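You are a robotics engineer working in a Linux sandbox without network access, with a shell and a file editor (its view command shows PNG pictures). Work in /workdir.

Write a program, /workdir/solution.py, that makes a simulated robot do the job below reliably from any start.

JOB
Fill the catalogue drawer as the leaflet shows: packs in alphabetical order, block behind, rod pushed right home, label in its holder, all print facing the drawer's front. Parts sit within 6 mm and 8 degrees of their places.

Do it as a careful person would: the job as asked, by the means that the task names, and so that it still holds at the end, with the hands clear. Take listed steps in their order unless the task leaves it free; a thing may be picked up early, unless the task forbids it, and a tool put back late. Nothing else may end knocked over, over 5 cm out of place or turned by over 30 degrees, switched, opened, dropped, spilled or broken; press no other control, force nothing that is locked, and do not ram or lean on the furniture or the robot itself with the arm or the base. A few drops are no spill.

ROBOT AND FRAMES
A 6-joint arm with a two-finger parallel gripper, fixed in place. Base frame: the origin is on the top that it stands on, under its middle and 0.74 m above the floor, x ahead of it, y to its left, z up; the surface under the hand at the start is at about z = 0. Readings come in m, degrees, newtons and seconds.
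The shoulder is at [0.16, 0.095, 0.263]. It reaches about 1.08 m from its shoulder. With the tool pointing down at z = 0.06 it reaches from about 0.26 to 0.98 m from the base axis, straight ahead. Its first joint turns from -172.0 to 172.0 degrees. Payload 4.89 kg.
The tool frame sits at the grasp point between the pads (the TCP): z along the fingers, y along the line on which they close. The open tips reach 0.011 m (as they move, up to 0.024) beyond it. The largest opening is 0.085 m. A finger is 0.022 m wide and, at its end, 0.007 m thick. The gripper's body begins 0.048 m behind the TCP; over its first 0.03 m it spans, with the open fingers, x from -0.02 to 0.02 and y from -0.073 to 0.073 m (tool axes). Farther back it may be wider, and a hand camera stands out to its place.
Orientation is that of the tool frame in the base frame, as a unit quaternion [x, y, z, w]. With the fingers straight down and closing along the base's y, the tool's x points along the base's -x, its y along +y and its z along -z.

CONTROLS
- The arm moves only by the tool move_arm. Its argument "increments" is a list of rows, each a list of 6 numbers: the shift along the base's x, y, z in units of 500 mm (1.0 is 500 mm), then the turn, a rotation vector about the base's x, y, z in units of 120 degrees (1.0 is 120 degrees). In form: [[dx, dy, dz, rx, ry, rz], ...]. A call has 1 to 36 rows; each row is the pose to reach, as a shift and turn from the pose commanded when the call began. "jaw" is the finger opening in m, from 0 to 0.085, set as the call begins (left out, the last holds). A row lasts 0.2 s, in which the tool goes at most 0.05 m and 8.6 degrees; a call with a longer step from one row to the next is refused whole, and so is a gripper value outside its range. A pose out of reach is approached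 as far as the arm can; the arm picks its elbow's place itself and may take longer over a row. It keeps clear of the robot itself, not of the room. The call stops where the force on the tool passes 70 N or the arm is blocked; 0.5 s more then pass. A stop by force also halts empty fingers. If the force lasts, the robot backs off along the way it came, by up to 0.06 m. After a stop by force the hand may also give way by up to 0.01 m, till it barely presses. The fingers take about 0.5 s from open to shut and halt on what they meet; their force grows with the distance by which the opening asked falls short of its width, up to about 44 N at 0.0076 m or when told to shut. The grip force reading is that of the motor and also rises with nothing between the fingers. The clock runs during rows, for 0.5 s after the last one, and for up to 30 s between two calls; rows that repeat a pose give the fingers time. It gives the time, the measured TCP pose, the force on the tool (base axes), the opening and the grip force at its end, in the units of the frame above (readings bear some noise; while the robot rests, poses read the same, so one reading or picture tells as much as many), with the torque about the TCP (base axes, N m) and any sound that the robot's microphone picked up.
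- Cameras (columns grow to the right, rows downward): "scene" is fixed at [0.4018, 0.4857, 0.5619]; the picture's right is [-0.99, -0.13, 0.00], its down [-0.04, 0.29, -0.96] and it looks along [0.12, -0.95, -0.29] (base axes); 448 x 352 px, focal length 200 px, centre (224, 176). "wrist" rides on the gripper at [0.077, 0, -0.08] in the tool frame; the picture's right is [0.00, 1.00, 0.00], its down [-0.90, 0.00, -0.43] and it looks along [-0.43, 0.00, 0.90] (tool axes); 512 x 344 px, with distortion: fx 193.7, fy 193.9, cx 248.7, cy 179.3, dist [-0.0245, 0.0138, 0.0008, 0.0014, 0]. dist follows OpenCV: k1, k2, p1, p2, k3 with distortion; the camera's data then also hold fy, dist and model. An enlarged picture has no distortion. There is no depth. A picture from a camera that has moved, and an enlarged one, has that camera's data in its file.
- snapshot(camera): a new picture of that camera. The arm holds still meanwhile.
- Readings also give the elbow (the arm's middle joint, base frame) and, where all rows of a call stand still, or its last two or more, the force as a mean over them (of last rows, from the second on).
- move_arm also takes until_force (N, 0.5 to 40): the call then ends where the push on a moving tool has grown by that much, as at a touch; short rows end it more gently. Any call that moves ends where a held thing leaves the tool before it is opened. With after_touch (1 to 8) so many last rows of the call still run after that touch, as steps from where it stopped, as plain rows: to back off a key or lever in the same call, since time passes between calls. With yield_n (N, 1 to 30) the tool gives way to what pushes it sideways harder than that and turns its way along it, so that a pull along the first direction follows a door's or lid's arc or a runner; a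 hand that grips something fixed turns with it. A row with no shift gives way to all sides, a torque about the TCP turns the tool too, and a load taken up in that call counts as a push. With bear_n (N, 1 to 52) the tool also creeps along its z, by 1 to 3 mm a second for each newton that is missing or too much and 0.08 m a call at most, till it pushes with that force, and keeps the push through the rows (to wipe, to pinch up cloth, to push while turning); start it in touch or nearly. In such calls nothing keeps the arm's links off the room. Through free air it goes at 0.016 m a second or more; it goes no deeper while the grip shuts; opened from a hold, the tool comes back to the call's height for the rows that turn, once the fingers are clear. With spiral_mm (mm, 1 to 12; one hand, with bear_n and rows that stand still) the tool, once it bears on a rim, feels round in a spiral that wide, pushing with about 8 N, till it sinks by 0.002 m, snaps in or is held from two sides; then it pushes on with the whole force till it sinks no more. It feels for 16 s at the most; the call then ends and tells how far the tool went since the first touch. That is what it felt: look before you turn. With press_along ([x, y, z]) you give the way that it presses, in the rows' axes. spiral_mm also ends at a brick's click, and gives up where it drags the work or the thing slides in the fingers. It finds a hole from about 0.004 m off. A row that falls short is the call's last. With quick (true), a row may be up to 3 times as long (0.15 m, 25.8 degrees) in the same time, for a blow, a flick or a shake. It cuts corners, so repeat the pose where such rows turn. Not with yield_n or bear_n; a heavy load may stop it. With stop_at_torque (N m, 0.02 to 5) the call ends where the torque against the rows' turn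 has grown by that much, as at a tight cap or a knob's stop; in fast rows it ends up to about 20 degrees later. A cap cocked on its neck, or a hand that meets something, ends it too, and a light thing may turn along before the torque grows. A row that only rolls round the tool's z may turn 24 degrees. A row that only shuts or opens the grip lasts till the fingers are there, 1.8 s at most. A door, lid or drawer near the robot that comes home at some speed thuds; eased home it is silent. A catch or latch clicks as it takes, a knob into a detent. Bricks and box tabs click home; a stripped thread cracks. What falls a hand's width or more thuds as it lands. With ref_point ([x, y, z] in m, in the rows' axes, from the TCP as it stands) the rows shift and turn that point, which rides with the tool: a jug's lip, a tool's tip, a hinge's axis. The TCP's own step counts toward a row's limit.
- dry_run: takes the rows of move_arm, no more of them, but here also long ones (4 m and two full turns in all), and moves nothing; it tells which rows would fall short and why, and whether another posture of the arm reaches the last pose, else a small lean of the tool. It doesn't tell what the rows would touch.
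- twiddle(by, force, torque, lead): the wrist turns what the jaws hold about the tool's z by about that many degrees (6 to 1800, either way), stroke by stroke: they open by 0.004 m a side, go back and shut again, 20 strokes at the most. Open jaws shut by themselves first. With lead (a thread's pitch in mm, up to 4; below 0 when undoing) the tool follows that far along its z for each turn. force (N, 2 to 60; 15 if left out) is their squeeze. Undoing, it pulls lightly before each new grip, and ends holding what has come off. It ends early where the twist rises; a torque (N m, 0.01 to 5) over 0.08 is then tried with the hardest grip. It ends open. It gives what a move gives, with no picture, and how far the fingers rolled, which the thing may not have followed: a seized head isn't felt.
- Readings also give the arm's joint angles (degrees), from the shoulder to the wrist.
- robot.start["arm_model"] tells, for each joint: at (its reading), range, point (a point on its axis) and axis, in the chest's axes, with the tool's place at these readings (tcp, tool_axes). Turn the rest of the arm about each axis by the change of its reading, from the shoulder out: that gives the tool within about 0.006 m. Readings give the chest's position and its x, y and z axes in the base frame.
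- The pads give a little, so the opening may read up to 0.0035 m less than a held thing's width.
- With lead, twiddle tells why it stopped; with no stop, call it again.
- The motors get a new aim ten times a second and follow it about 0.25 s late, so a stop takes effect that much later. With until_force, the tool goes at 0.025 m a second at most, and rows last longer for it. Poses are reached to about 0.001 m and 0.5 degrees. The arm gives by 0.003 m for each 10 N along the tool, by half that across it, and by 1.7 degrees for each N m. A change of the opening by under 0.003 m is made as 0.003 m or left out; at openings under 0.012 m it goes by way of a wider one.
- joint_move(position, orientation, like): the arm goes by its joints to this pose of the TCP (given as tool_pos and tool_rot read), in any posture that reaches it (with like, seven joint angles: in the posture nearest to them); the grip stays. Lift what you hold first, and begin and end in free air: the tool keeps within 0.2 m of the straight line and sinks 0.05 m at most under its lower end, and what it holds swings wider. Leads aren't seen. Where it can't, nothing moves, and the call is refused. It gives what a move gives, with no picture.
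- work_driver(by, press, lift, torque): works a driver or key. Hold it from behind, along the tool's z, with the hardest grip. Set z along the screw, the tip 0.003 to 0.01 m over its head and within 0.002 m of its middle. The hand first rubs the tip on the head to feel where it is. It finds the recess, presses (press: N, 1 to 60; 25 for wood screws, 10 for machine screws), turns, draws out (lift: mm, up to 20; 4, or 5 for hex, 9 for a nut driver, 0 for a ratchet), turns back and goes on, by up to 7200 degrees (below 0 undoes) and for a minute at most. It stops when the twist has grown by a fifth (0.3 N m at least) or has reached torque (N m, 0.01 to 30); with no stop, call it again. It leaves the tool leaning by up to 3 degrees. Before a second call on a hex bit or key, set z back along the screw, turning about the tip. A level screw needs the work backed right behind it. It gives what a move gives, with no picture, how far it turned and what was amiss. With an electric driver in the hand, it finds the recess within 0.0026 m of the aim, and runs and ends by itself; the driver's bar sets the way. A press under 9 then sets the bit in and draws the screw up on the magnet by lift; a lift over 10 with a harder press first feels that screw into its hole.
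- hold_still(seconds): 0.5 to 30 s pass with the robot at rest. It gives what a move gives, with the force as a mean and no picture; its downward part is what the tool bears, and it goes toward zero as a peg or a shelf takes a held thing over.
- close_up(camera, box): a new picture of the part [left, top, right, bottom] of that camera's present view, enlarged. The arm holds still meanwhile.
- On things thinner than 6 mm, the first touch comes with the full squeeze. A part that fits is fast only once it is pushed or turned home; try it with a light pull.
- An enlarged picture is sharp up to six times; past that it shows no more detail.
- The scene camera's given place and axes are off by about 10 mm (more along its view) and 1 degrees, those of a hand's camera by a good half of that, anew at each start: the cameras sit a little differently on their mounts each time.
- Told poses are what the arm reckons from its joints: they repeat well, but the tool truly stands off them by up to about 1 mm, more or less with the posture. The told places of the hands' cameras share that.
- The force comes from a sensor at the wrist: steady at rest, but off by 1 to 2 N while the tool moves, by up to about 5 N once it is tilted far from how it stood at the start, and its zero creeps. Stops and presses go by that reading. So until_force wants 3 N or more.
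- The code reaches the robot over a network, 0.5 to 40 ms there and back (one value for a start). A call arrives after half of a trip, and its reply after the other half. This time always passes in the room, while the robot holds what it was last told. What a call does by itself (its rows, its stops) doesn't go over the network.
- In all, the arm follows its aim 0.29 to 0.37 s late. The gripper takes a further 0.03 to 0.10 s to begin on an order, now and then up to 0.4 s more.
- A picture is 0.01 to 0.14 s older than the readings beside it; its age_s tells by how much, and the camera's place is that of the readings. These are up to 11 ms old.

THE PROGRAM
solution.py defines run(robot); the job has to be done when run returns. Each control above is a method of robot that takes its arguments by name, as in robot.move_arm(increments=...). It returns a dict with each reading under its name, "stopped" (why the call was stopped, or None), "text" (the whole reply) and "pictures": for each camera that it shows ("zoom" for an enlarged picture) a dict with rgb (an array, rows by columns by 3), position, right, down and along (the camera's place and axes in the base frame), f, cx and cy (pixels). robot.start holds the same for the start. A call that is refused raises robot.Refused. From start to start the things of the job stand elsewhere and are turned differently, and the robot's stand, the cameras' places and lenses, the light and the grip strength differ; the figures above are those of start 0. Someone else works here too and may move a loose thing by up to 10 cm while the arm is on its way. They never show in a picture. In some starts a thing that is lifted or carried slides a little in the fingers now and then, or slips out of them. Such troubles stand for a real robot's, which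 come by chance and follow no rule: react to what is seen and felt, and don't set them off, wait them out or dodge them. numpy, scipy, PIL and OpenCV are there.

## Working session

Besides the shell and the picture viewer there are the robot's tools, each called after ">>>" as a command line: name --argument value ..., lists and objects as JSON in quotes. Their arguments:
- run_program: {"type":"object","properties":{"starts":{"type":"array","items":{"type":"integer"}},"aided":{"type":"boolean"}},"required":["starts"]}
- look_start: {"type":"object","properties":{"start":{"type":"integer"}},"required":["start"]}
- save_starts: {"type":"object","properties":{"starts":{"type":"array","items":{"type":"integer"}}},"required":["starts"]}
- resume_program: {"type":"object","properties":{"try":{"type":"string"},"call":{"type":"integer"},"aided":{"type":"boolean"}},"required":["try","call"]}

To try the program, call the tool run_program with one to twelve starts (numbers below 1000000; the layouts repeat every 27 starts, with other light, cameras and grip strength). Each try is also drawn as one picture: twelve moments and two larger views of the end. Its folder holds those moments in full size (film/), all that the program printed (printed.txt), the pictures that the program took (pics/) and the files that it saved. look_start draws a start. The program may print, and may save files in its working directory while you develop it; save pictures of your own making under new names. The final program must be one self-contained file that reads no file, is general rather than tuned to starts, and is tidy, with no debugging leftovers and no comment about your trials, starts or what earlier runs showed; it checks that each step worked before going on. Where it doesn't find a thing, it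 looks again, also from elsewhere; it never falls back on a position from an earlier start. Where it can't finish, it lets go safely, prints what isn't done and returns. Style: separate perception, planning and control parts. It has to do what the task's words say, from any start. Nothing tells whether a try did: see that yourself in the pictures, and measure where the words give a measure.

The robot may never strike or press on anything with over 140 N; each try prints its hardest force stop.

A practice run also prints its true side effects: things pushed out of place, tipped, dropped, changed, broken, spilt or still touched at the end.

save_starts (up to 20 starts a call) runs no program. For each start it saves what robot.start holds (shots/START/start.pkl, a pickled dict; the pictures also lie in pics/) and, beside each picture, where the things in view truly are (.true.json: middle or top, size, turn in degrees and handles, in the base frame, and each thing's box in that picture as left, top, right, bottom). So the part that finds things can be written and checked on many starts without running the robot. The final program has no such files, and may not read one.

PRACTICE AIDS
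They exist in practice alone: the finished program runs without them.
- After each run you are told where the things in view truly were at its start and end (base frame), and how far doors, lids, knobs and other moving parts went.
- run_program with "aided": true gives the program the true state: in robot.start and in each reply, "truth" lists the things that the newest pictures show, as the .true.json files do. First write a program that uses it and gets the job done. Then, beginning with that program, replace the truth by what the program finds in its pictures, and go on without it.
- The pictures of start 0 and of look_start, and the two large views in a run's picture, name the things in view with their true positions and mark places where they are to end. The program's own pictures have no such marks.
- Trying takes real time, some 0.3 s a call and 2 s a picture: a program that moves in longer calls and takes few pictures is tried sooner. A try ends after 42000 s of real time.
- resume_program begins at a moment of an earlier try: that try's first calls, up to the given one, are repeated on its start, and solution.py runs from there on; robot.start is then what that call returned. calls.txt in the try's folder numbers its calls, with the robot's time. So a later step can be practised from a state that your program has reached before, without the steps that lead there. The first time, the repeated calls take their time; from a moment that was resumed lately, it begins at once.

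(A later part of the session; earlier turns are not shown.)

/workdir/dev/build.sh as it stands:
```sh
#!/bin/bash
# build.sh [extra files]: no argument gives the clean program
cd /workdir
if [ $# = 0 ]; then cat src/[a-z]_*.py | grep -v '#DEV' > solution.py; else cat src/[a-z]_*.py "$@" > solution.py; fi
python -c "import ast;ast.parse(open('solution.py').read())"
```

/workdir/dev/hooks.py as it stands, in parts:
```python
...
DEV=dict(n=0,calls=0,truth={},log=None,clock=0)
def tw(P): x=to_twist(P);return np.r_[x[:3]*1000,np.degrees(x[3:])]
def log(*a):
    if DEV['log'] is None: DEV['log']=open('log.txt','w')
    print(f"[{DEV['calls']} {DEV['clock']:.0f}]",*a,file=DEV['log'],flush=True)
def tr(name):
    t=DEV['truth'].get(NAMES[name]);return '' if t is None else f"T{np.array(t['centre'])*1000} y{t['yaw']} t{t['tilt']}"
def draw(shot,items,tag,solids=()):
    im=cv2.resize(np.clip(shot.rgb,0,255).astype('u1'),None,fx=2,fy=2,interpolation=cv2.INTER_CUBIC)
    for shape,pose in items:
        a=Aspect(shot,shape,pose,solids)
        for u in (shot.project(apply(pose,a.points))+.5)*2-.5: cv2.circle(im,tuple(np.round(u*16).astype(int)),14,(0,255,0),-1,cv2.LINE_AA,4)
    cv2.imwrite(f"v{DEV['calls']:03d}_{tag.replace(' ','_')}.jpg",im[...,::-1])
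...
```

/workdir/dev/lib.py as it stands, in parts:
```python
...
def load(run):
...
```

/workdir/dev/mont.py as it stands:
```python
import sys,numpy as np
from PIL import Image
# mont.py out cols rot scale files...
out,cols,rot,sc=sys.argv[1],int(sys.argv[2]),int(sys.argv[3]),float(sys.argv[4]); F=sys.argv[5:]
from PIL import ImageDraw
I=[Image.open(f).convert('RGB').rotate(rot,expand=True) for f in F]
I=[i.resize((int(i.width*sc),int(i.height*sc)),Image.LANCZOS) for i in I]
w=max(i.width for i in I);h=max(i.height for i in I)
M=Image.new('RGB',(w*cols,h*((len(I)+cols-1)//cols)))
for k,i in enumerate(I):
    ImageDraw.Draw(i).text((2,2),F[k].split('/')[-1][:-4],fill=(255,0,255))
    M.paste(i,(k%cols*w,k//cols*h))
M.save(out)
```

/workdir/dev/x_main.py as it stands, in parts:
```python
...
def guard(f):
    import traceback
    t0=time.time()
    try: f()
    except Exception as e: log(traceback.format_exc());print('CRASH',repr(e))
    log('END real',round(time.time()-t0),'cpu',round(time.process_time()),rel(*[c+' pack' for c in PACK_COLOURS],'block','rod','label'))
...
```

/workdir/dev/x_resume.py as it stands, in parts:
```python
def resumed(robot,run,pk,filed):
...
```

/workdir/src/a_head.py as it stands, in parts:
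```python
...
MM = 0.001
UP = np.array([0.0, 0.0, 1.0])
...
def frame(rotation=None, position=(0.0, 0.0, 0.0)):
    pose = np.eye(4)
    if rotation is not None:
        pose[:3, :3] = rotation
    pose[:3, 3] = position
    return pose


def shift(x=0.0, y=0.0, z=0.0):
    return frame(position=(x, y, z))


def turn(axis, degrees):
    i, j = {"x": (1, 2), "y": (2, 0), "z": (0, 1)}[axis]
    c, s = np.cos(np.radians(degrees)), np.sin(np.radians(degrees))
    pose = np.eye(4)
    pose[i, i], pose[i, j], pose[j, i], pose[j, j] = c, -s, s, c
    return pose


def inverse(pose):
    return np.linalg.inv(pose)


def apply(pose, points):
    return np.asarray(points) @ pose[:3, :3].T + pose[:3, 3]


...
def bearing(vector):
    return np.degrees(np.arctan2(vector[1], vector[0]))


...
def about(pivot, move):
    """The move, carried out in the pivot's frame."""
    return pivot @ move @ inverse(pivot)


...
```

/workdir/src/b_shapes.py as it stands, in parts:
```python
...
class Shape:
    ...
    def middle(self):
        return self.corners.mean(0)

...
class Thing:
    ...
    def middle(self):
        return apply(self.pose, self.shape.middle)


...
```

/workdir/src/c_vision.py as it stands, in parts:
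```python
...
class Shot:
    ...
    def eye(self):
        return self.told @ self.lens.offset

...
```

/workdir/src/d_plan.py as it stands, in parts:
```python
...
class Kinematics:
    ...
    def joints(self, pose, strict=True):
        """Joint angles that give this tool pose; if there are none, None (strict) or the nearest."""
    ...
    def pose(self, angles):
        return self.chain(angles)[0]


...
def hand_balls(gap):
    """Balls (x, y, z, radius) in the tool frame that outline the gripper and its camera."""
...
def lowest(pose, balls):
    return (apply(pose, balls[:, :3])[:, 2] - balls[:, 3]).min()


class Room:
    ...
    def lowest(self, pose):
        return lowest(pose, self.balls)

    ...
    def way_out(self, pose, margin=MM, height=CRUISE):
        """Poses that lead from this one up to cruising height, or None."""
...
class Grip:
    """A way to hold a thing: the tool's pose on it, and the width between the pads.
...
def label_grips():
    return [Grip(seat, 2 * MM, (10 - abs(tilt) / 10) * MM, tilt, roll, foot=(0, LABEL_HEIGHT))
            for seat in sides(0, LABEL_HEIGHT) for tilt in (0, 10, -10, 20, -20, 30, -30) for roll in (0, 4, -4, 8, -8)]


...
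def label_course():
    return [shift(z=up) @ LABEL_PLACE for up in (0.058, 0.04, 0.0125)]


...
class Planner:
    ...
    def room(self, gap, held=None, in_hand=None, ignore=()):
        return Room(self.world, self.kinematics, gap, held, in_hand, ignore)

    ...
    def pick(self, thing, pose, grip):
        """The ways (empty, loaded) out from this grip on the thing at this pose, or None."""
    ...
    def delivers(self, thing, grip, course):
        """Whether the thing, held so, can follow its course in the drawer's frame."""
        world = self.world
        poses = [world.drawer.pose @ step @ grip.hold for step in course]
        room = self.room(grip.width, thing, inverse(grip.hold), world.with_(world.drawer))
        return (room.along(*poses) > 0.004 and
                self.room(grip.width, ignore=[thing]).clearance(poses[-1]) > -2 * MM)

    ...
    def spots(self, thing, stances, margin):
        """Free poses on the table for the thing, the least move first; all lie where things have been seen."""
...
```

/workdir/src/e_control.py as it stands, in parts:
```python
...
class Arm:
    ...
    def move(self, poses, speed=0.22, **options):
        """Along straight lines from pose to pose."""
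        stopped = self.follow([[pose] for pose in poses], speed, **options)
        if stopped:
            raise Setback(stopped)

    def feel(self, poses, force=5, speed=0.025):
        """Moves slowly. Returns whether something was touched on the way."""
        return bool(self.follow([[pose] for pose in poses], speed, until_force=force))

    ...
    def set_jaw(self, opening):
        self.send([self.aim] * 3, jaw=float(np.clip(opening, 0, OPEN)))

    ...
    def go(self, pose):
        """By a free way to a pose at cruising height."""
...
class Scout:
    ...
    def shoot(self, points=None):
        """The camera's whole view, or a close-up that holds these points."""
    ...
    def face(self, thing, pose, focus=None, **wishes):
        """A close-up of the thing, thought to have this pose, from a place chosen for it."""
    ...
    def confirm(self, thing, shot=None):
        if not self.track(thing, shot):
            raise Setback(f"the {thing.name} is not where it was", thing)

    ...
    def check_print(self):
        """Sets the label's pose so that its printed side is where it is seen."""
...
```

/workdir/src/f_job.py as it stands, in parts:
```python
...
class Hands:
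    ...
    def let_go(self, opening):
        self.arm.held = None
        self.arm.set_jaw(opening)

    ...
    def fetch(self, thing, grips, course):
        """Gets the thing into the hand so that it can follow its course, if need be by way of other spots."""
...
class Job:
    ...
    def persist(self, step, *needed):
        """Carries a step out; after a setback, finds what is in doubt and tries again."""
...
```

```bash
cd /workdir && ls dev runs | head -120; cat dev/hooks.py dev/x_main.py dev/x_resume.py dev/ed.py dev/l.sh dev/from.sh dev/hist.py dev/lib.py
```

```text
dev:
base0.py
build.sh
collect.py
ed.py
fing.py
from.sh
hist.py
hooks.py
l.sh
layouts.py
lib.py
measure.py
mont.py
off.pkl
ortho0.py
showdata.py
t_cal.py
t_col.py
t_find.py
t_fing.py
t_hand.py
t_lab.py
t_plan.py
t_v.py
tri.py
x_drawer.py
x_main.py
x_resume.py

runs:
002_start0
004_start0
005_start0
006_start0
007_start0
007_start14
008_start0
009_start1
009_start10
009_start12
009_start14
009_start17
009_start2
009_start21
009_start3
009_start4
009_start5
009_start7
009_start8
010_start4
011_start4
012_start4
013_start2
013_start21
014_start2
014_start21
015_start21
016_start21
017_start21
018_start21
019_start21
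020_start3
020_start7
020_start8
021_start3
021_start7
021_start8
022_start0
022_start1
022_start11
022_start9
023_start0
023_start11
023_start22
023_start9
024_start13
024_start2
024_start22
024_start9
025_start9
026_start9


# ---- development hooks
import pickle,time,sys
np.set_printoptions(precision=2,suppress=True,linewidth=200)
NAMES={'drawer':'oak catalogue drawer','block':'follower block','rod':'brass card rod','rod rest':'rod rest','label':'drawer label','label stand':'slotted label stand','leaflet':'catalogue leaflet',**{f'{c} pack':f'{c} card pack' for c in PACK_COLOURS}}
DEV=dict(n=0,calls=0,truth={},log=None,clock=0)
def tw(P): x=to_twist(P);return np.r_[x[:3]*1000,np.degrees(x[3:])]
def log(*a):
    if DEV['log'] is None: DEV['log']=open('log.txt','w')
    print(f"[{DEV['calls']} {DEV['clock']:.0f}]",*a,file=DEV['log'],flush=True)
def tr(name):
    t=DEV['truth'].get(NAMES[name]);return '' if t is None else f"T{np.array(t['centre'])*1000} y{t['yaw']} t{t['tilt']}"
def draw(shot,items,tag,solids=()):
    im=cv2.resize(np.clip(shot.rgb,0,255).astype('u1'),None,fx=2,fy=2,interpolation=cv2.INTER_CUBIC)
    for shape,pose in items:
        a=Aspect(shot,shape,pose,solids)
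        for u in (shot.project(apply(pose,a.points))+.5)*2-.5: cv2.circle(im,tuple(np.round(u*16).astype(int)),14,(0,255,0),-1,cv2.LINE_AA,4)
    cv2.imwrite(f"v{DEV['calls']:03d}_{tag.replace(' ','_')}.jpg",im[...,::-1])
class Spy:
    def __init__(s,r):
        s.r=r;s.start=r.start;s.Refused=r.Refused
        for t in r.start.get('truth') or []: DEV['truth'][t['name']]=t
    def __getattr__(s,n):
        def f(**k):
            r=getattr(s.r,n)(**k);DEV['calls']+=1;DEV['clock']=r.get('clock',DEV['clock']);DEV['reply']=r
            for t in r.get('truth') or []: DEV['truth'][t['name']]=t
            if r.get('stopped'): log('STOP',r['stopped'],r.get('force'),r.get('tool_pos'),r.get('finger_gap'))
            for l in r['text'].split('\n'):
                if any(w in l.lower() for w in('sound','heard','thud','click')): log('SOUND',l)
            return r
        return f
def wrap_(cls,name,after=None,before=None):
    old=getattr(cls,name)
    def f(s,*a,**k):
        b=before(s,*a,**k) if before else None
        r=old(s,*a,**k)
        if after: after(s,r,b,*a,**k)
        return r
    setattr(cls,name,f)
def _shot(s,r,b,*a,**k):
    DEV['shot']=r;p=list(DEV['reply']['pictures'].values())[0]
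    pickle.dump(dict(pic=p,tool=r.tool,gap=s.arm.gap,offset=s.lens.offset,tone=s.lens.table_tone,poses={t.name:t.pose for t in s.world.things},in_hand=s.arm.in_hand,held=s.arm.held and s.arm.held.name,truth=DEV['reply'].get('truth')),open(f"s{DEV['calls']:03d}.pkl",'wb'))
wrap_(Scout,'shoot',_shot)
def rel(*names):
    T=DEV['truth'];d=T.get(NAMES['drawer'])
    if not d: return ''
    D=shift(*d['centre'][:2])@turn('z',d['yaw'])@shift(y=-.0777)
    return ' '.join(f"R{np.round(apply(inverse(D),T[NAMES[n]]['centre'])*1000,1)} y{wrap(T[NAMES[n]]['yaw']-d['yaw'])} t{T[NAMES[n]]['tilt']}" for n in names if NAMES[n] in T)
def _acc(s,r,b,thing,shot,found,*a):
    P=thing.pose if r else found[0][1];sh,so=s.world.figure(thing)
    log('accept' if r else 'REJECT',thing.name,np.sort([f[0] for f in DEV['fits']])[::-1][:3],apply(P,thing.shape.middle)*1000,round(bearing(P[:3,0]),1),*([P[2,:3]] if P[2,2]<.9 else []),tr(thing.name));draw(shot,[(sh,P)],thing.name+('' if r else '_no'),so)
wrap_(Scout,'accept',_acc)
def _hand(s,r,b,*a):
    sc,shots,H=DEV['hand'];th=s.arm.held
    log('hand',th.name,round(sc,2),tw(s.arm.grip.hold@H),'gap',s.arm.gap,apply(s.arm.pose@H,th.shape.middle)*1000,'nom',apply(s.arm.pose@inverse(s.arm.grip.hold),th.shape.middle)*1000,tr(th.name));[draw(x,[(th.shape,s.arm.pose@H)],'hand'+'2'*i) for i,x in enumerate(shots)]
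wrap_(Scout,'check_hand',_hand)
wrap_(Job,'persist',None,lambda s,step,*a:log('STEP',getattr(step,'__name__',None) or step.args,'cpu',round(time.process_time())))
wrap_(Hands,'slide_drawer',None,lambda s,spot:log('SLIDE',tw(inverse(s.world.drawer.pose@shift(y=.078))@spot@shift(y=.078)),'cpu',round(time.process_time())))
wrap_(Hands,'set_down',None,lambda s,spot:log('SETDOWN',s.arm.held.name,spot[:3,3],spot[2,:3]))
_si=Setback.__init__
def _sb(s,*a): _si(s,*a);log('SETBACK',a[0])
Setback.__init__=_sb
_run=run
def guard(f):
    import traceback
    t0=time.time()
    try: f()
    except Exception as e: log(traceback.format_exc());print('CRASH',repr(e))
    log('END real',round(time.time()-t0),'cpu',round(time.process_time()),rel(*[c+' pack' for c in PACK_COLOURS],'block','rod','label'))
def run(robot): guard(lambda:_run(Spy(robot)))
def resumed(robot,run,pk,filed):
    import glob
    robot=Spy(robot);k=int(run.split('start')[1])
    d=pickle.load(open(f'/workdir/runs/{run}/s{pk:03d}.pkl','rb'))
    first=next(x for x in (pickle.load(open(f,'rb')) for f in sorted(glob.glob(f'/workdir/runs/*_start{k}/s00[23].pkl'))) if x['pic'].get('dist') is not None)
    robot.start={**pickle.load(open(f'/workdir/shots/{k%27}/start.pkl','rb')),**robot.start,'pictures':{'wrist':first['pic']}}
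    J=Job(robot);J.scout.lens.mounts=[inverse(first['tool'])@Lens.told_pose(first['pic'])];J.scout.lens.offset=d['offset'];J.scout.lens.table_tone=d['tone'];W=J.world
    for t in W.things: t.pose=d['poses'][t.name]
    W.filed=[*W.packs,W.block,W.rod,W.label][:filed]
    return J
def sub(f,*pairs):
    f='/workdir/'+f;s=open(f).read()
    for a,b in pairs:
        if isinstance(a,tuple):
            i=s.index(a[0]);j=s.index(a[1],i) if a[1] else len(s);s=s[:i]+b+s[j:]
        else:
            assert s.count(a)==1,(f,a,s.count(a));s=s.replace(a,b)
    open(f,'w').write(s)
#!/bin/bash
# l.sh run from-call to-call [pattern]
awk -v a=${2:-0} -v b=${3:-9999} '{n=substr($1,2)+0; if(n>=a&&n<=b)print}' /workdir/runs/$1/log.txt | grep -E "${4:-.}" | sed 's/the force on the tool changed.*got/touch/; s/; the commanded pose[^[]*//; s/  */ /g; s/\[ /[/g; s/stopped in //' | cut -c1-200
#!/bin/bash
# from.sh run pattern ncalls [filter]
n=$(grep -E "$2" /workdir/runs/$1/log.txt | head -1 | sed 's/\[\([0-9]*\).*/\1/'); /workdir/dev/l.sh $1 $((n-${5:-0})) $((n+$3)) "$4"
exec(open('/workdir/dev/lib.py').read())
import sys
run=sys.argv[1];lo=int(sys.argv[2]);hi=int(sys.argv[3]) if len(sys.argv)>3 else 9999;last=None;T={}
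for f in sorted(glob.glob(f'/workdir/runs/{run}/s*.pkl')):
    n=int(re.findall(r'(\d+)\.pkl',f)[0])
    if not lo<=n<=hi: continue
    d=pickle.load(open(f,'rb'));T={t['name']:t for t in d['truth'] or []};D=T.get(NAMES['drawer'])
    if not D: continue
    P=inverse(shift(*D['centre'][:2])@turn('z',D['yaw'])@shift(y=-.0777))
    s=f"D{D['centre'][:2]} {D['yaw']} "+' '.join(f"{k[:3]}{tuple(np.round(apply(P,T[NAMES[k]]['centre'])*1000).astype(int).tolist()[:3 if k in('rod','label') else 2])}" for k in [c+' pack' for c in PACK_COLOURS]+['block','rod','label'] if NAMES[k] in T)
    if s!=last: print(n,s.replace(', ',','))
    last=s
import pickle,glob,re,time,os,json
def source(parts):
    return ''.join(open(f).read() for f in sorted(glob.glob('/workdir/src/[%s]_*.py'%parts)))
src=source(os.environ.get('PARTS','abcd'))
if '#MAT#' in src: src=src.replace('#MAT#','\n'.join(f'"{m}":((0,0,0),(1,1,1)),' for m in 'table red yellow green blue purple cards paper walnut brass front oak brown kraft'.split()))
exec(src)
np.set_printoptions(precision=2,suppress=True,linewidth=200)
NAMES={'drawer':'oak catalogue drawer','block':'follower block','rod':'brass card rod','rod rest':'rod rest','label':'drawer label','label stand':'slotted label stand','leaflet':'catalogue leaflet',**{f'{c} pack':f'{c} card pack' for c in PACK_COLOURS}}
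def true_pose(th,TR):
    t=TR.get(NAMES.get(th.name))
    if t is None: return None
    P=shift(*t['centre'][:2])@turn('z',t['yaw'])
    if th.name=='drawer': return P@shift(y=-.0777)
    if th.name=='leaflet': P=P@shift(y=-.096)
    if th.name=='rod': return P@turn('z',90)@th.stances[t['centre'][2]<.01]
    return P@th.stances[0]
def load(run):
    d=pickle.load(open(run+'/data.pkl','rb'));TR={}
    for x in d:
        for t in x['truth']: TR[t['name']]=t
    lens=Lens(d[1]['pic'],d[1]['tool']);S=[]
    for x in d[1:]:
        s=Shot(x['pic'],lens,x['tool'],x['gap']);s.tag=x['tag'];S.append(s);lens.mounts.append(inverse(s.tool)@s.told)
    lens.learn_table([s for s in S if s.tag=='sweep'])
    return lens,S,TR
def tw(P): x=to_twist(P);return np.r_[x[:3]*1000,np.degrees(x[3:])]
def draw(shot,items,solids=(),k=1):
    im=cv2.resize(np.clip(shot.rgb,0,255).astype('u1'),None,fx=k,fy=k,interpolation=cv2.INTER_CUBIC)
    for shape,pose in items:
        if pose is None: continue
        a=Aspect(shot,shape,pose,solids)
        for u in (shot.project(apply(pose,a.points))+.5)*k-.5: cv2.circle(im,tuple(np.round(u*16).astype(int)),8,(0,255,0),-1,cv2.LINE_AA,4)
    return im
def save(T,cols,name='/workdir/pics/m.png'):
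    h=max(t.shape[0] for t in T);w=max(t.shape[1] for t in T)
    T=[np.pad(t,((0,h-t.shape[0]),(0,w-t.shape[1]),(0,0))) for t in T];T+=[T[0]*0]*(-len(T)%cols)
    cv2.imwrite(name,np.vstack([np.hstack(T[i:i+cols]) for i in range(0,len(T),cols)])[...,::-1])
RUNS=['/workdir/runs/007_start0']+[os.path.dirname(f) for f in sorted(glob.glob('/workdir/runs/009*/data.pkl'))]
def layout(k):
    TR={}
    for f in glob.glob(f'/workdir/shots/{k}/pics/*.true.json'):
        j=json.load(open(f))
        for t in (j if isinstance(j,list) else j['things']): TR[t['name']]=t
    return TR
def shot_of(f,late=None):
    d=pickle.load(open(f,'rb'));lens=Lens(pickle.load(open(sorted(glob.glob(os.path.dirname(f)+'/s*.pkl'))[0],'rb'))['pic'],d['tool'])
    e=pickle.load(open(late or sorted(glob.glob(os.path.dirname(f)+'/s*.pkl'))[-1],'rb'));lens.offset=e['offset'];lens.table_tone=e['tone']
    W=World()
    for t in W.things: t.pose=d['poses'].get(t.name)
    s=Shot(d['pic'],lens,d['tool'],d['gap']);s.d=d
    return s,W
```

View /workdir/start0/pics/000_scene.png

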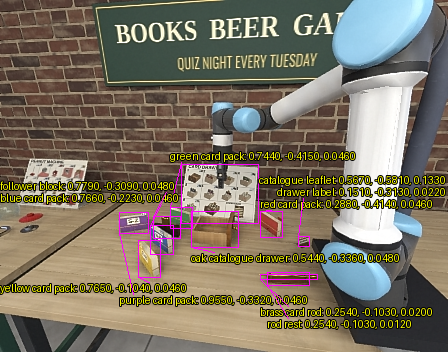

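```bash
cd /workdir && cat > /tmp/x.py <<'EOF'
def run(robot):
    J=resumed(robot,'024_start9',241,7);W=J.world;A=J.arm;S=J.scout;H=J.hands
    W.table=[t.middle[:2] for t in W.things if t.pose is not None]
    def f():
        L=W.label
        def get():
            S.check_print();H.fetch(L,label_grips(),label_course())
        J.persist(get,L)
        spot=next(s for s in J.planner.spots(L,[np.eye(4)],0.11) if J.planner.pick(L,s,A.grip))
        log('spot',spot[:3,3],bearing(spot[:3,0]))
        e,l=J.planner.pick(L,spot,A.grip);A.go(l[-1]);A.move([shift(z=.002)@spot@turn('x',-25)@inverse(A.in_hand)],.08)
        H.let_go(.03);A.move([shift(z=.05)@A.aim])
        L.pose=spot@turn('x',-90)
        for w in (UP,(0.5,0,1)):
            s=S.face(L,L.pose,wanted=np.array(w,float),distance=.2);draw(s,[],'flat');log(tr('label'))
    guard(f)
EOF
dev/build.sh dev/hooks.py dev/x_main.py dev/x_resume.py /tmp/x.py
```

```text
(no output)
```

>>> resume_program --try "024_start9" --call 239 --aided true

```text
start 9: the program ran to its end; ended at 523 s after 8 calls; force stops 0; side effects: file label is still touched; picture: runs/027_start9/film.png
truly, at the start (base frame, m): oak catalogue drawer middle [0.516, -0.233, 0.048], turned -94.0 degrees; red card pack middle [0.392, -0.372, 0.046], turned -167.0 degrees; yellow card pack middle [0.892, -0.16, 0.046], turned -167.0 degrees; green card pack middle [0.815, -0.431, 0.046], turned 157.0 degrees; blue card pack middle [0.745, -0.172, 0.046], turned 37.0 degrees; purple card pack middle [0.91, -0.27, 0.046], turned 156.0 degrees; follower block middle [0.704, -0.32, 0.048], turned 153.0 degrees; brass card rod middle [0.26, -0.29, 0.02], turned -71.0 degrees; drawer label middle [0.279, -0.455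, 0.022], turned -175.0 degrees; rod rest middle [0.259, -0.29, 0.012], turned -161.0 degrees; slotted label stand middle [0.279, -0.455, 0.007], turned -175.0 degrees
truly, at the end (base frame, m): oak catalogue drawer middle [0.519, -0.233, 0.048], turned -94.0 degrees; red card pack middle [0.475, -0.229, 0.052], turned -94.0 degrees; yellow card pack middle [0.499, -0.232, 0.052], turned -94.0 degrees; green card pack middle [0.523, -0.234, 0.052], turned -94.0 degrees; blue card pack middle [0.547, -0.235, 0.052], turned -94.0 degrees; purple card pack middle [0.571, -0.238, 0.052], turned -94.0 degrees; follower block middle [0.595, -0.238, 0.054], turned 86.0 degrees; drawer label middle [0.279, -0.455, 0.136], turned -175.0 degrees; slotted label stand middle [0.279, -0.455, 0.007], turned -175.0 degrees; rod rest middle [0.259, -0.29, 0.012], turned -161.0 degrees; catalogue leaflet middle [0.67, -0.601, 0.133], turned -175.0 degrees
CRASH StopIteration()
```

```bash
cd /workdir && sed -i "s/W.table=\[t.middle\[:2\] for t in W.things if t.pose is not None\]/W.table=[t.middle[:2] for t in W.things if t.pose is not None]+[(.89,-.16),(.81,-.43)]/; s/0.11) if/0.09) if/" /tmp/x.py && dev/build.sh dev/hooks.py dev/x_main.py dev/x_resume.py /tmp/x.py
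```

```text
(no output)
```

>>> resume_program --try "024_start9" --call 239 --aided true

```text
start 9: the program ran to its end; ended at 541 s after 18 calls; force stops 0; side effects: none; picture: runs/028_start9/film.png
truly, at the start (base frame, m): oak catalogue drawer middle [0.516, -0.233, 0.048], turned -94.0 degrees; red card pack middle [0.392, -0.372, 0.046], turned -167.0 degrees; yellow card pack middle [0.892, -0.16, 0.046], turned -167.0 degrees; green card pack middle [0.815, -0.431, 0.046], turned 157.0 degrees; blue card pack middle [0.745, -0.172, 0.046], turned 37.0 degrees; purple card pack middle [0.91, -0.27, 0.046], turned 156.0 degrees; follower block middle [0.704, -0.32, 0.048], turned 153.0 degrees; brass card rod middle [0.26, -0.29, 0.02], turned -71.0 degrees; drawer label middle [0.279, -0.455, 0.022], turned -175.0 degrees; rod rest middle [0.259, -0.29, 0.012], turned -161.0 degrees; slotted label stand middle [0.279, -0.455, 0.007], turned -175.0 degrees
truly, at the end (base frame, m): oak catalogue drawer middle [0.519, -0.233, 0.048], turned -94.0 degrees; red card pack middle [0.475, -0.229, 0.052], turned -94.0 degrees; yellow card pack middle [0.499, -0.232, 0.052], turned -94.0 degrees; drawer label middle [0.43, -0.439, 0.001], turned -174.0 degrees; slotted label stand middle [0.279, -0.455, 0.007], turned -175.0 degrees; catalogue leaflet middle [0.67, -0.601, 0.133], turned -175.0 degrees; rod rest middle [0.259, -0.29, 0.012], turned -161.0 degrees
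```

```bash
cd /workdir && dev/l.sh 028_start9; ls runs/028_start9; tail -8 runs/028_start9/calls.txt | cut -c1-150; python dev/mont.py pics/m.png 2 0 0.6 runs/028_start9/v*flat*.jpg; python - <<'EOF'
import pickle,glob
f=sorted(glob.glob('/workdir/runs/028_start9/s*.pkl'))[-1]
for t in pickle.load(open(f,'rb'))['truth']:
    if 'label' in t['name']: print(t)
EOF
```

```text
[0 0] STEP get cpu 0
[2 506] accept label [0.65] [278.81 -455.45 22.16] -175.1 T[279. -455. 22.] y-175.0 t0
[4 510] accept label [0.51] [279.11 -455.34 22.18] -175.0 T[279. -455. 22.] y-175.0 t0
[7 520] gripped label 0.0021 [-0.2 0.2 0.2]
[8 523] spot [0.43 -0.43 0. ] -174.95620429603434
[16 538] T[430. -439. 1.] y-174.0 t90
[18 541] T[430. -439. 1.] y-174.0 t90
[18 541] END real 22 cpu 1 R[-0.9 33.5 52. ] y0.0 t0 R[0.4 57.7 52. ] y0.0 t0 R[0.7 81.8 52. ] y0.0 t0 R[0. 105.8 52. ] y0.0 t0 R[1.4 129.9 52. ] y0.0 t0 R[-0.3 153.9 54. ] y-180.0 t0 R[0.2 74.7 16. ]
calls.txt
film
film.png
log.txt
pics
printed.txt
s002.pkl
s004.pkl
s016.pkl
s018.pkl
solution.py
v002_label.jpg
v004_label.jpg
v016_flat.jpg
v018_flat.jpg
250 529.1 s move_arm
251 530.6 s move_arm
252 532.8 s move_arm
253 534.7 s move_arm
254 538.3 s move_arm
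255 538.3 s close_up
256 541.3 s move_arm
257 541.3 s close_up
{'name': 'drawer label', 'centre': [0.43, -0.439, 0.001], 'size': [0.058, 0.002, 0.032], 'yaw': -174.0, 'tilt': 90, 'foot_top_z': [0.0, 0.002]}
{'name': 'slotted label stand', 'centre': [0.279, -0.455, 0.007], 'size': [0.048, 0.032, 0.013], 'yaw': -175.0, 'tilt': 0, 'foot_top_z': [0.0, 0.013]}
```

View /workdir/pics/m.png

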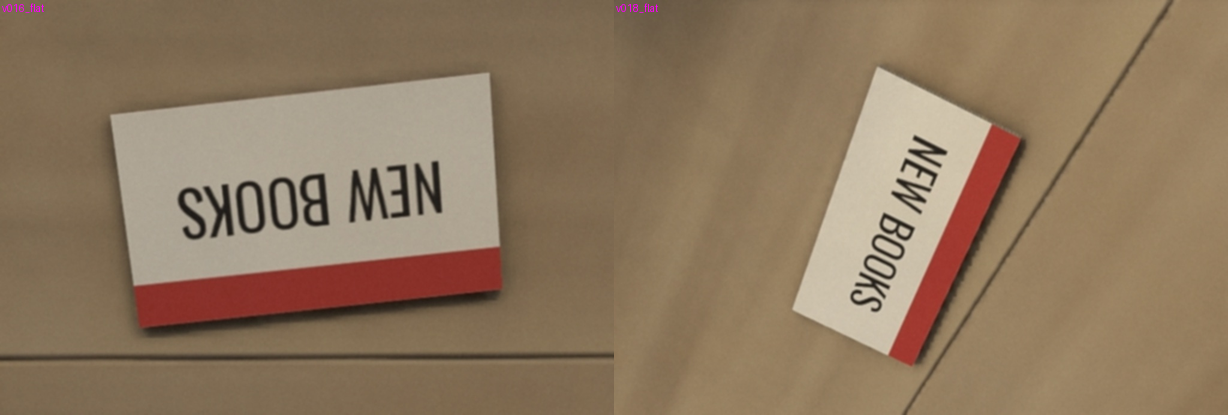

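```bash
cd /workdir && cat > /tmp/x.py <<'EOF'
def run(robot):
    J=resumed(robot,'028_start9',18,7);W=J.world;A=J.arm;S=J.scout;H=J.hands
    def f():
        L=W.label
        S.confirm(L,S.face(L,L.pose,distance=.2))
        G=[]
        for hd in (90,270):
            for sl in (45,35):
                tilt=sl*(-1 if hd==90 else 1)
                g=Grip(shift(0,.001,.027)@turn('z',hd)@turn('y',tilt)@shift(x=-np.sign(tilt)*.011),.058,0)
                T=L.pose@g.hold
                log(hd,sl,g.hold[:3,2],T[:3,2],lowest(T,hand_balls(.058)),lowest(T,hand_balls(g.opening)),J.planner.kinematics.joints(T),J.planner.delivers(L,g,label_course()))
                G.append(g)
        g=next(g for g in G if J.planner.room(g.opening,ignore=[L]).way_out(L.pose@g.hold))
        T=L.pose@g.hold;way=J.planner.room(g.opening,ignore=[L]).way_out(T)
        A.go(way[-1]);A.set_jaw(.064);A.move(way[::-1],.08);f0=A.force
        A.feel([shift(z=-.006)@T],3,.004);log('touch',tw(inverse(T)@A.pose),lowest(A.pose,hand_balls(A.gap)),lowest(A.aim,hand_balls(A.gap)),A.force-f0,A.gap)
        A.move([shift(z=.0003)@T],.01);log('at',lowest(A.pose,hand_balls(.058)),A.force-f0)
        A.set_jaw(.056);log('shut',A.gap,DEV['reply']['grasp_force'],A.force-f0)
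        A.move([shift(z=.02)@T],.03);log('up',A.gap,DEV['reply']['grasp_force'])
        s=S.shoot(apply(A.pose@inverse(g.hold),L.shape.corners));draw(s,[(L.shape,A.pose@inverse(g.hold))],'held');log(tr('label'))
        A.set_jaw(0);log('shut',A.gap,DEV['reply']['grasp_force'],A.force-f0)
        s=S.shoot(apply(A.pose@inverse(g.hold),L.shape.corners));draw(s,[(L.shape,A.pose@inverse(g.hold))],'held');log(tr('label'))
    guard(f)
EOF
dev/build.sh dev/hooks.py dev/x_main.py dev/x_resume.py /tmp/x.py
```

```text
(no output)
```

>>> resume_program --try "028_start9" --call 257 --aided true

```text
start 9: the program ran to its end; ended at 545 s after 2 calls; force stops 0; side effects: none; picture: runs/029_start9/film.png
truly, at the start (base frame, m): oak catalogue drawer middle [0.516, -0.233, 0.048], turned -94.0 degrees; red card pack middle [0.392, -0.372, 0.046], turned -167.0 degrees; yellow card pack middle [0.892, -0.16, 0.046], turned -167.0 degrees; green card pack middle [0.815, -0.431, 0.046], turned 157.0 degrees; blue card pack middle [0.745, -0.172, 0.046], turned 37.0 degrees; purple card pack middle [0.91, -0.27, 0.046], turned 156.0 degrees; follower block middle [0.704, -0.32, 0.048], turned 153.0 degrees; brass card rod middle [0.26, -0.29, 0.02], turned -71.0 degrees; drawer label middle [0.279, -0.455, 0.022], turned -175.0 degrees; rod rest middle [0.259, -0.29, 0.012], turned -161.0 degrees; slotted label stand middle [0.279, -0.455, 0.007], turned -175.0 degrees
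truly, at the end (base frame, m): oak catalogue drawer middle [0.519, -0.233, 0.048], turned -94.0 degrees; red card pack middle [0.475, -0.229, 0.052], turned -94.0 degrees; yellow card pack middle [0.499, -0.232, 0.052], turned -94.0 degrees; green card pack middle [0.523, -0.234, 0.052], turned -94.0 degrees; blue card pack middle [0.547, -0.235, 0.052], turned -94.0 degrees; purple card pack middle [0.571, -0.238, 0.052], turned -94.0 degrees; follower block middle [0.595, -0.238, 0.054], turned 86.0 degrees; drawer label middle [0.43, -0.439, 0.001], turned -174.0 degrees; slotted label stand middle [0.279, -0.455, 0.007], turned -175.0 degrees; catalogue leaflet middle [0.67, -0.601, 0.133], turned -175.0 degrees; rod rest middle [0.259, -0.29, 0.012], turned -161.0 degrees
CRASH StopIteration()
```

```bash
cd /workdir && dev/l.sh 029_start9; python dev/mont.py pics/m.png 2 0 0.5 runs/029_start9/v*held*.jpg
```

```text
[2 545] accept label [0.36] [430.01 -439.43 0.23] -174.2 [0. -1. -0.] T[430. -439. 1.] y-174.0 t90
[2 545] 90 45 [0. 0.71 -0.71] [-0.07 0.7 -0.71] -0.016329183538415268 -0.01325182498466507 [-68.93 57.88 70.49 84.39 79.3 10.89] True
[2 545] 90 35 [0. 0.57 -0.82] [-0.08 0.81 -0.57] -0.018794150172724997 -0.016297939730680198 [-69.48 64.69 60.08 70.67 78.03 8.54] True
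[2 545] 270 45 [0. 0.71 -0.71] [-0.07 0.7 -0.71] -0.01632918353841527 -0.013251824984665077 [-68.93 57.88 70.49 84.39 79.3 -169.11] True
[2 545] 270 35 [0. 0.57 -0.82] [-0.08 0.81 -0.57] -0.03389248416266625 -0.03389248416266625 [-69.48 64.69 60.08 70.67 78.03 -171.46] True
[2 545] Traceback (most recent call last):
 File "solution.py", line 2074, in guard
 try: f()
 ~^^
 File "solution.py", line 2101, in f
 g=next(g for g in G if J.planner.room(g.opening,ignore=[L]).way_out(L.pose@g.hold))
StopIteration
[2 545] END real 2 cpu 1 R[-0.9 33.5 52. ] y0.0 t0 R[0.4 57.7 52. ] y0.0 t0 R[0.7 81.8 52. ] y0.0 t0 R[0. 105.8 52. ] y0.0 t0 R[1.4 129.9 52. ] y0.0 t0 R[-0.3 153.9 54. ] y-180.0 t0 R[0.2 74.7 16. ] yTraceback (most recent call last):
  File "/workdir/dev/mont.py", line 6, in <module>
    I=[Image.open(f).convert('RGB').rotate(rot,expand=True) for f in F]
       ~~~~~~~~~~^^^
    fp = builtins.open(filename, "rb")
FileNotFoundError: [Errno 2] No such file or directory: 'runs/029_start9/v*held*.jpg'
```

```bash
cd /workdir && sed -i "s/shift(x=-np.sign(tilt)\*.011)/shift(x=np.sign(tilt)*.011)/; s/way_out(L.pose@g.hold)/way_out(L.pose@g.hold,0)/; s/way_out(T)/way_out(T,0)/; s/        G=\[\]/        G=[];L.pose[2,3]=.001/" /tmp/x.py && dev/build.sh dev/hooks.py dev/x_main.py dev/x_resume.py /tmp/x.py
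```

```text
(no output)
```

>>> resume_program --try "028_start9" --call 257 --aided true

```text
start 9: the program ran to its end; ended at 545 s after 2 calls; force stops 0; side effects: none; picture: runs/030_start9/film.png
truly, at the start (base frame, m): oak catalogue drawer middle [0.516, -0.233, 0.048], turned -94.0 degrees; red card pack middle [0.392, -0.372, 0.046], turned -167.0 degrees; yellow card pack middle [0.892, -0.16, 0.046], turned -167.0 degrees; green card pack middle [0.815, -0.431, 0.046], turned 157.0 degrees; blue card pack middle [0.745, -0.172, 0.046], turned 37.0 degrees; purple card pack middle [0.91, -0.27, 0.046], turned 156.0 degrees; follower block middle [0.704, -0.32, 0.048], turned 153.0 degrees; brass card rod middle [0.26, -0.29, 0.02], turned -71.0 degrees; drawer label middle [0.279, -0.455, 0.022], turned -175.0 degrees; rod rest middle [0.259, -0.29, 0.012], turned -161.0 degrees; slotted label stand middle [0.279, -0.455, 0.007], turned -175.0 degrees
truly, at the end (base frame, m): oak catalogue drawer middle [0.519, -0.233, 0.048], turned -94.0 degrees; red card pack middle [0.475, -0.229, 0.052], turned -94.0 degrees; yellow card pack middle [0.499, -0.232, 0.052], turned -94.0 degrees; green card pack middle [0.523, -0.234, 0.052], turned -94.0 degrees; blue card pack middle [0.547, -0.235, 0.052], turned -94.0 degrees; purple card pack middle [0.571, -0.238, 0.052], turned -94.0 degrees; follower block middle [0.595, -0.238, 0.054], turned 86.0 degrees; drawer label middle [0.43, -0.439, 0.001], turned -174.0 degrees; slotted label stand middle [0.279, -0.455, 0.007], turned -175.0 degrees; catalogue leaflet middle [0.67, -0.601, 0.133], turned -175.0 degrees; rod rest middle [0.259, -0.29, 0.012], turned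 -161.0 degrees
CRASH StopIteration()
```

```bash
cd /workdir && dev/l.sh 030_start9; python dev/mont.py pics/m.png 2 0 0.5 runs/030_start9/v*held*.jpg
```

```text
[2 545] accept label [0.36] [430.79 -439.86 0.33] -174.2 [-0. -1. -0.] T[430. -439. 1.] y-174.0 t90
[2 545] 90 45 [0. 0.71 -0.71] [-0.07 0.7 -0.71] -1.4999435247325943e-07 0.003077261618322176 [-68.58 54.93 73.8 84.81 79.01 11.2 ] False
[2 545] 90 35 [0. 0.57 -0.82] [-0.08 0.81 -0.57] -1.4999435247325943e-07 0.002496115926894263 [-69.21 61.66 63.34 70.94 77.75 8.74] True
[2 545] 270 45 [0. 0.71 -0.71] [-0.07 0.7 -0.71] -1.4999435246978998e-07 0.0030772616183221795 [-68.58 54.93 73.8 84.81 79.01 -168.8 ] False
[2 545] 270 35 [0. 0.57 -0.82] [-0.08 0.81 -0.57] -0.015097996222759915 -0.015097996222759915 [-69.21 61.66 63.34 70.94 77.75 -171.26] True
[2 545] Traceback (most recent call last):
 File "solution.py", line 2074, in guard
 try: f()
 ~^^
 File "solution.py", line 2101, in f
 g=next(g for g in G if J.planner.room(g.opening,ignore=[L]).way_out(L.pose@g.hold,0))
StopIteration
[2 545] END real 2 cpu 1 R[-0.9 33.5 52. ] y0.0 t0 R[0.4 57.7 52. ] y0.0 t0 R[211.7 3.3 1. ] y-80.0 t90Traceback (most recent call last):
  File "/workdir/dev/mont.py", line 6, in <module>
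    I=[Image.open(f).convert('RGB').rotate(rot,expand=True) for f in F]
       ~~~~~~~~~~^^^
    fp = builtins.open(filename, "rb")
FileNotFoundError: [Errno 2] No such file or directory: 'runs/030_start9/v*held*.jpg'
```

```bash
cd /workdir && sed -i "s/way_out(L.pose@g.hold,0)/way_out(L.pose@g.hold,-MM)/g; s/way_out(T,0)/way_out(T,-MM)/" /tmp/x.py && dev/build.sh dev/hooks.py dev/x_main.py dev/x_resume.py /tmp/x.py
```

```text
(no output)
```

>>> resume_program --try "028_start9" --call 257 --aided true

```text
start 9: the program ran to its end; ended at 545 s after 2 calls; force stops 0; side effects: none; picture: runs/031_start9/film.png
truly, at the start (base frame, m): oak catalogue drawer middle [0.516, -0.233, 0.048], turned -94.0 degrees; red card pack middle [0.392, -0.372, 0.046], turned -167.0 degrees; yellow card pack middle [0.892, -0.16, 0.046], turned -167.0 degrees; green card pack middle [0.815, -0.431, 0.046], turned 157.0 degrees; blue card pack middle [0.745, -0.172, 0.046], turned 37.0 degrees; purple card pack middle [0.91, -0.27, 0.046], turned 156.0 degrees; follower block middle [0.704, -0.32, 0.048], turned 153.0 degrees; brass card rod middle [0.26, -0.29, 0.02], turned -71.0 degrees; drawer label middle [0.279, -0.455, 0.022], turned -175.0 degrees; rod rest middle [0.259, -0.29, 0.012], turned -161.0 degrees; slotted label stand middle [0.279, -0.455, 0.007], turned -175.0 degrees
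truly, at the end (base frame, m): oak catalogue drawer middle [0.519, -0.233, 0.048], turned -94.0 degrees; red card pack middle [0.475, -0.229, 0.052], turned -94.0 degrees; yellow card pack middle [0.499, -0.232, 0.052], turned -94.0 degrees; green card pack middle [0.523, -0.234, 0.052], turned -94.0 degrees; blue card pack middle [0.547, -0.235, 0.052], turned -94.0 degrees; purple card pack middle [0.571, -0.238, 0.052], turned -94.0 degrees; follower block middle [0.595, -0.238, 0.054], turned 86.0 degrees; drawer label middle [0.43, -0.439, 0.001], turned -174.0 degrees; slotted label stand middle [0.279, -0.455, 0.007], turned -175.0 degrees; catalogue leaflet middle [0.67, -0.601, 0.133], turned -175.0 degrees; rod rest middle [0.259, -0.29, 0.012], turned -161.0 degrees
CRASH StopIteration()
```

```bash
cd /workdir && dev/l.sh 031_start9; python dev/mont.py pics/m.png 2 0 0.5 runs/031_start9/v*held*.jpg
```

```text
[2 545] accept label [0.36] [430.36 -439.54 0.32] -174.2 [0. -1. -0.] T[430. -439. 1.] y-174.0 t90
[2 545] 90 45 [0. 0.71 -0.71] [-0.07 0.7 -0.71] -3.004461863707897e-07 0.003077083986281988 [-68.61 54.87 73.92 84.87 79.01 11.19] False
[2 545] 90 35 [0. 0.57 -0.82] [-0.08 0.82 -0.57] -3.0044618636732023e-07 0.002495937251438724 [-69.24 61.6 63.48 71.02 77.75 8.74] True
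[2 545] 270 45 [0. 0.71 -0.71] [-0.07 0.7 -0.71] -3.004461863777286e-07 0.003077083986281981 [-68.61 54.87 73.92 84.87 79.01 -168.81] False
[2 545] 270 35 [0. 0.57 -0.82] [-0.08 0.82 -0.57] -0.015098337578622388 -0.015098337578622388 [-69.24 61.6 63.48 71.02 77.75 -171.26] True
[2 545] Traceback (most recent call last):
 File "solution.py", line 2074, in guard
 try: f()
 ~^^
 File "solution.py", line 2101, in f
 g=next(g for g in G if J.planner.room(g.opening,ignore=[L]).way_out(L.pose@g.hold,-MM))
StopIteration
[2 545] END real 2 cpu 1 R[-0.9 33.5 52. ] y0.0 t0 R[0.4 57.7 52. ] y0.0 t0 R[211.7 3.3 1. ] y-80.0 t90Traceback (most recent call last):
  File "/workdir/dev/mont.py", line 6, in <module>
    I=[Image.open(f).convert('RGB').rotate(rot,expand=True) for f in F]
       ~~~~~~~~~~^^^
    fp = builtins.open(filename, "rb")
FileNotFoundError: [Errno 2] No such file or directory: 'runs/031_start9/v*held*.jpg'
```

```bash
cd /workdir && cat > /tmp/x.py <<'EOF'
def run(robot):
    J=resumed(robot,'028_start9',18,7);W=J.world;A=J.arm;S=J.scout;H=J.hands
    L=W.label
    def get(g,hard):
        L.pose[2,3]=.001
        T=L.pose@g.hold;way=J.planner.room(g.opening,ignore=[L]).way_out(T,-MM)
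        A.go(way[-1]);A.set_jaw(.064);A.move(way[::-1],.08);f0=A.force
        A.feel([shift(z=-.006)@T],3,.004);log('touch',tw(inverse(T)@A.pose),lowest(A.pose,hand_balls(A.gap)),lowest(A.aim,hand_balls(A.gap)),A.force-f0,A.gap)
        A.move([shift(z=.0003)@T],.01);log('at',lowest(A.pose,hand_balls(.058)),A.force-f0)
        A.set_jaw(.056);log('shut',A.gap,DEV['reply']['grasp_force'],A.force-f0)
        A.move([shift(z=.02)@T],.03);log('up',A.gap,DEV['reply']['grasp_force'])
        s=S.shoot(apply(A.pose@inverse(g.hold),L.shape.corners));draw(s,[(L.shape,A.pose@inverse(g.hold))],'held');log(tr('label'))
        if hard:
            A.set_jaw(0);log('shut',A.gap,DEV['reply']['grasp_force'],A.force-f0)
            s=S.shoot(apply(A.pose@inverse(g.hold),L.shape.corners));draw(s,[(L.shape,A.pose@inverse(g.hold))],'held');log(tr('label'))
    def grip(hd,sl,z,c=1):
        tilt=sl*(-1 if hd==90 else 1)
        return Grip(shift(0,.001,z)@turn('z',hd)@turn('y',tilt)@shift(x=c*np.sign(tilt)*.011),.058,0)
    def f():
        S.confirm(L,S.face(L,L.pose,distance=.2))
        g=grip(90,90,.016,0);get(g,0)
        P=about(frame(position=L.middle),turn('z',170))@L.pose
        A.go(shift(z=.13)@P@g.hold);A.move([shift(z=.001)@P@g.hold],.05);A.set_jaw(.07);L.pose=P
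        S.confirm(L,S.face(L,L.pose,distance=.2))
        get(grip(90,45,.027),1)
    guard(f)
EOF
dev/build.sh dev/hooks.py dev/x_main.py dev/x_resume.py /tmp/x.py
```

```text
(no output)
```

>>> resume_program --try "028_start9" --call 257 --aided true

```text
start 9: the program ran to its end; ended at 561 s after 9 calls; force stops 0; side effects: none; picture: runs/032_start9/film.png
truly, at the start (base frame, m): oak catalogue drawer middle [0.516, -0.233, 0.048], turned -94.0 degrees; red card pack middle [0.392, -0.372, 0.046], turned -167.0 degrees; yellow card pack middle [0.892, -0.16, 0.046], turned -167.0 degrees; green card pack middle [0.815, -0.431, 0.046], turned 157.0 degrees; blue card pack middle [0.745, -0.172, 0.046], turned 37.0 degrees; purple card pack middle [0.91, -0.27, 0.046], turned 156.0 degrees; follower block middle [0.704, -0.32, 0.048], turned 153.0 degrees; brass card rod middle [0.26, -0.29, 0.02], turned -71.0 degrees; drawer label middle [0.279, -0.455, 0.022], turned -175.0 degrees; rod rest middle [0.259, -0.29, 0.012], turned -161.0 degrees; slotted label stand middle [0.279, -0.455, 0.007], turned -175.0 degrees
truly, at the end (base frame, m): oak catalogue drawer middle [0.519, -0.233, 0.048], turned -94.0 degrees; red card pack middle [0.475, -0.229, 0.052], turned -94.0 degrees; yellow card pack middle [0.499, -0.232, 0.052], turned -94.0 degrees; green card pack middle [0.523, -0.234, 0.052], turned -94.0 degrees; blue card pack middle [0.547, -0.235, 0.052], turned -94.0 degrees; purple card pack middle [0.571, -0.238, 0.052], turned -94.0 degrees; follower block middle [0.595, -0.238, 0.054], turned 86.0 degrees; drawer label middle [0.43, -0.439, 0.001], turned -174.0 degrees; slotted label stand middle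 [0.279, -0.455, 0.007], turned -175.0 degrees; catalogue leaflet middle [0.67, -0.601, 0.133], turned -175.0 degrees
CRASH Setback('stopped in row 4: the held thing left the tool; the commanded pose is now the measured one')
```

```bash
cd /workdir && dev/l.sh 032_start9; python dev/mont.py pics/m.png 3 0 0.4 runs/032_start9/v*held*.jpg
```

```text
[2 545] accept label [0.36] [430.36 -439.54 0.32] -174.2 [0. -1. -0.] T[430. -439. 1.] y-174.0 t90
[6 558] STOP row 26: touch [-0.3, 0.3, 1.1] [0.4305, -0.4398, 0.0177] 0.0645
[6 558] touch [-0.27 0.12 1.67 -0.16 -0.01 -0.16] -0.00021677018250671268 -0.00011718167339991314 [0.2 0.6 0.6] 0.0645
[7 559] at 0.00012241458962831617 [0. 0.7 -0.5]
[8 560] STOP row 3: the held thing left the tool[-0.8, 0.4, 1.9] [0.4305, -0.4399, 0.02] 0.0575
[8 560] shut 0.0575 15.3 [-0.3 0.7 1.4]
[9 562] STOP row 4: the held thing left the tool[-0.2, 0.5, -0.5] [0.4305, -0.44, 0.031] 0.0636
[9 562] SETBACK row 4: the held thing left the tool
[9 562] Traceback (most recent call last):
 File "solution.py", line 2074, in guard
 try: f()
 ~^^
 File "solution.py", line 2108, in f
 g=grip(90,90,.016,0);get(g,0)
 ~~~^^^^^
 File "solution.py", line 2098, in get
 A.move([shift(z=.02)@T],.03);log('up',A.gap,DEV['reply']['grasp_force'])
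 ~~~~~~^^^^^^^^^^^^^^^^^^^^^^
 File "solution.py", line 1418, in move
 raise Setback(stopped)
<run_path>.Setback: row 4: the held thing left the tool
[9 562] END real 8 cpu 1 R[-0.9 33.5 52. ] y0.0 t0 R[0.4 57.7 52. ] y0.0 t0 R[211.7 3.3 1. ] y-80.0 t90Traceback (most recent call last):
  File "/workdir/dev/mont.py", line 6, in <module>
    I=[Image.open(f).convert('RGB').rotate(rot,expand=True) for f in F]
       ~~~~~~~~~~^^^
    fp = builtins.open(filename, "rb")
FileNotFoundError: [Errno 2] No such file or directory: 'runs/032_start9/v*held*.jpg'
```

```bash
cd /workdir && tail -9 runs/032_start9/calls.txt; cat runs/032_start9/printed.txt; grep -E "STOP" runs/032_start9/log.txt; ls runs/032_start9/film runs/032_start9/pics | tail -30
```

```text
258 545.2 s move_arm
259 545.2 s close_up
260 547.2 s move_arm
261 548.7 s move_arm
262 551.7 s move_arm
263 557.6 s move_arm
264 558.8 s move_arm
265 560.3 s move_arm
266 561.5 s move_arm
CRASH Setback('stopped in row 4: the held thing left the tool; the commanded pose is now the measured one')
[6 558] STOP stopped in row 26: the force on the tool changed by as much as was asked; the commanded pose now lies on the row's line, as far along as the tool got [-0.3, 0.3, 1.1] [0.4305, -0.4398, 0.0177] 0.0645
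[8 560] STOP stopped in row 3: the held thing left the tool; the commanded pose is now the measured one [-0.8, 0.4, 1.9] [0.4305, -0.4399, 0.02] 0.0575
[9 562] STOP stopped in row 4: the held thing left the tool; the commanded pose is now the measured one [-0.2, 0.5, -0.5] [0.4305, -0.44, 0.031] 0.0636
runs/032_start9/film:
00_541s.png
01_541s.png
02_541s.png
03_541s.png
04_541s.png
05_541s.png
06_561s.png
07_561s.png
08_561s.png
09_561s.png
10_561s.png
11_561s.png

runs/032_start9/pics:
300_zoom.json
300_zoom.png
302_zoom.json
302_zoom.png
```

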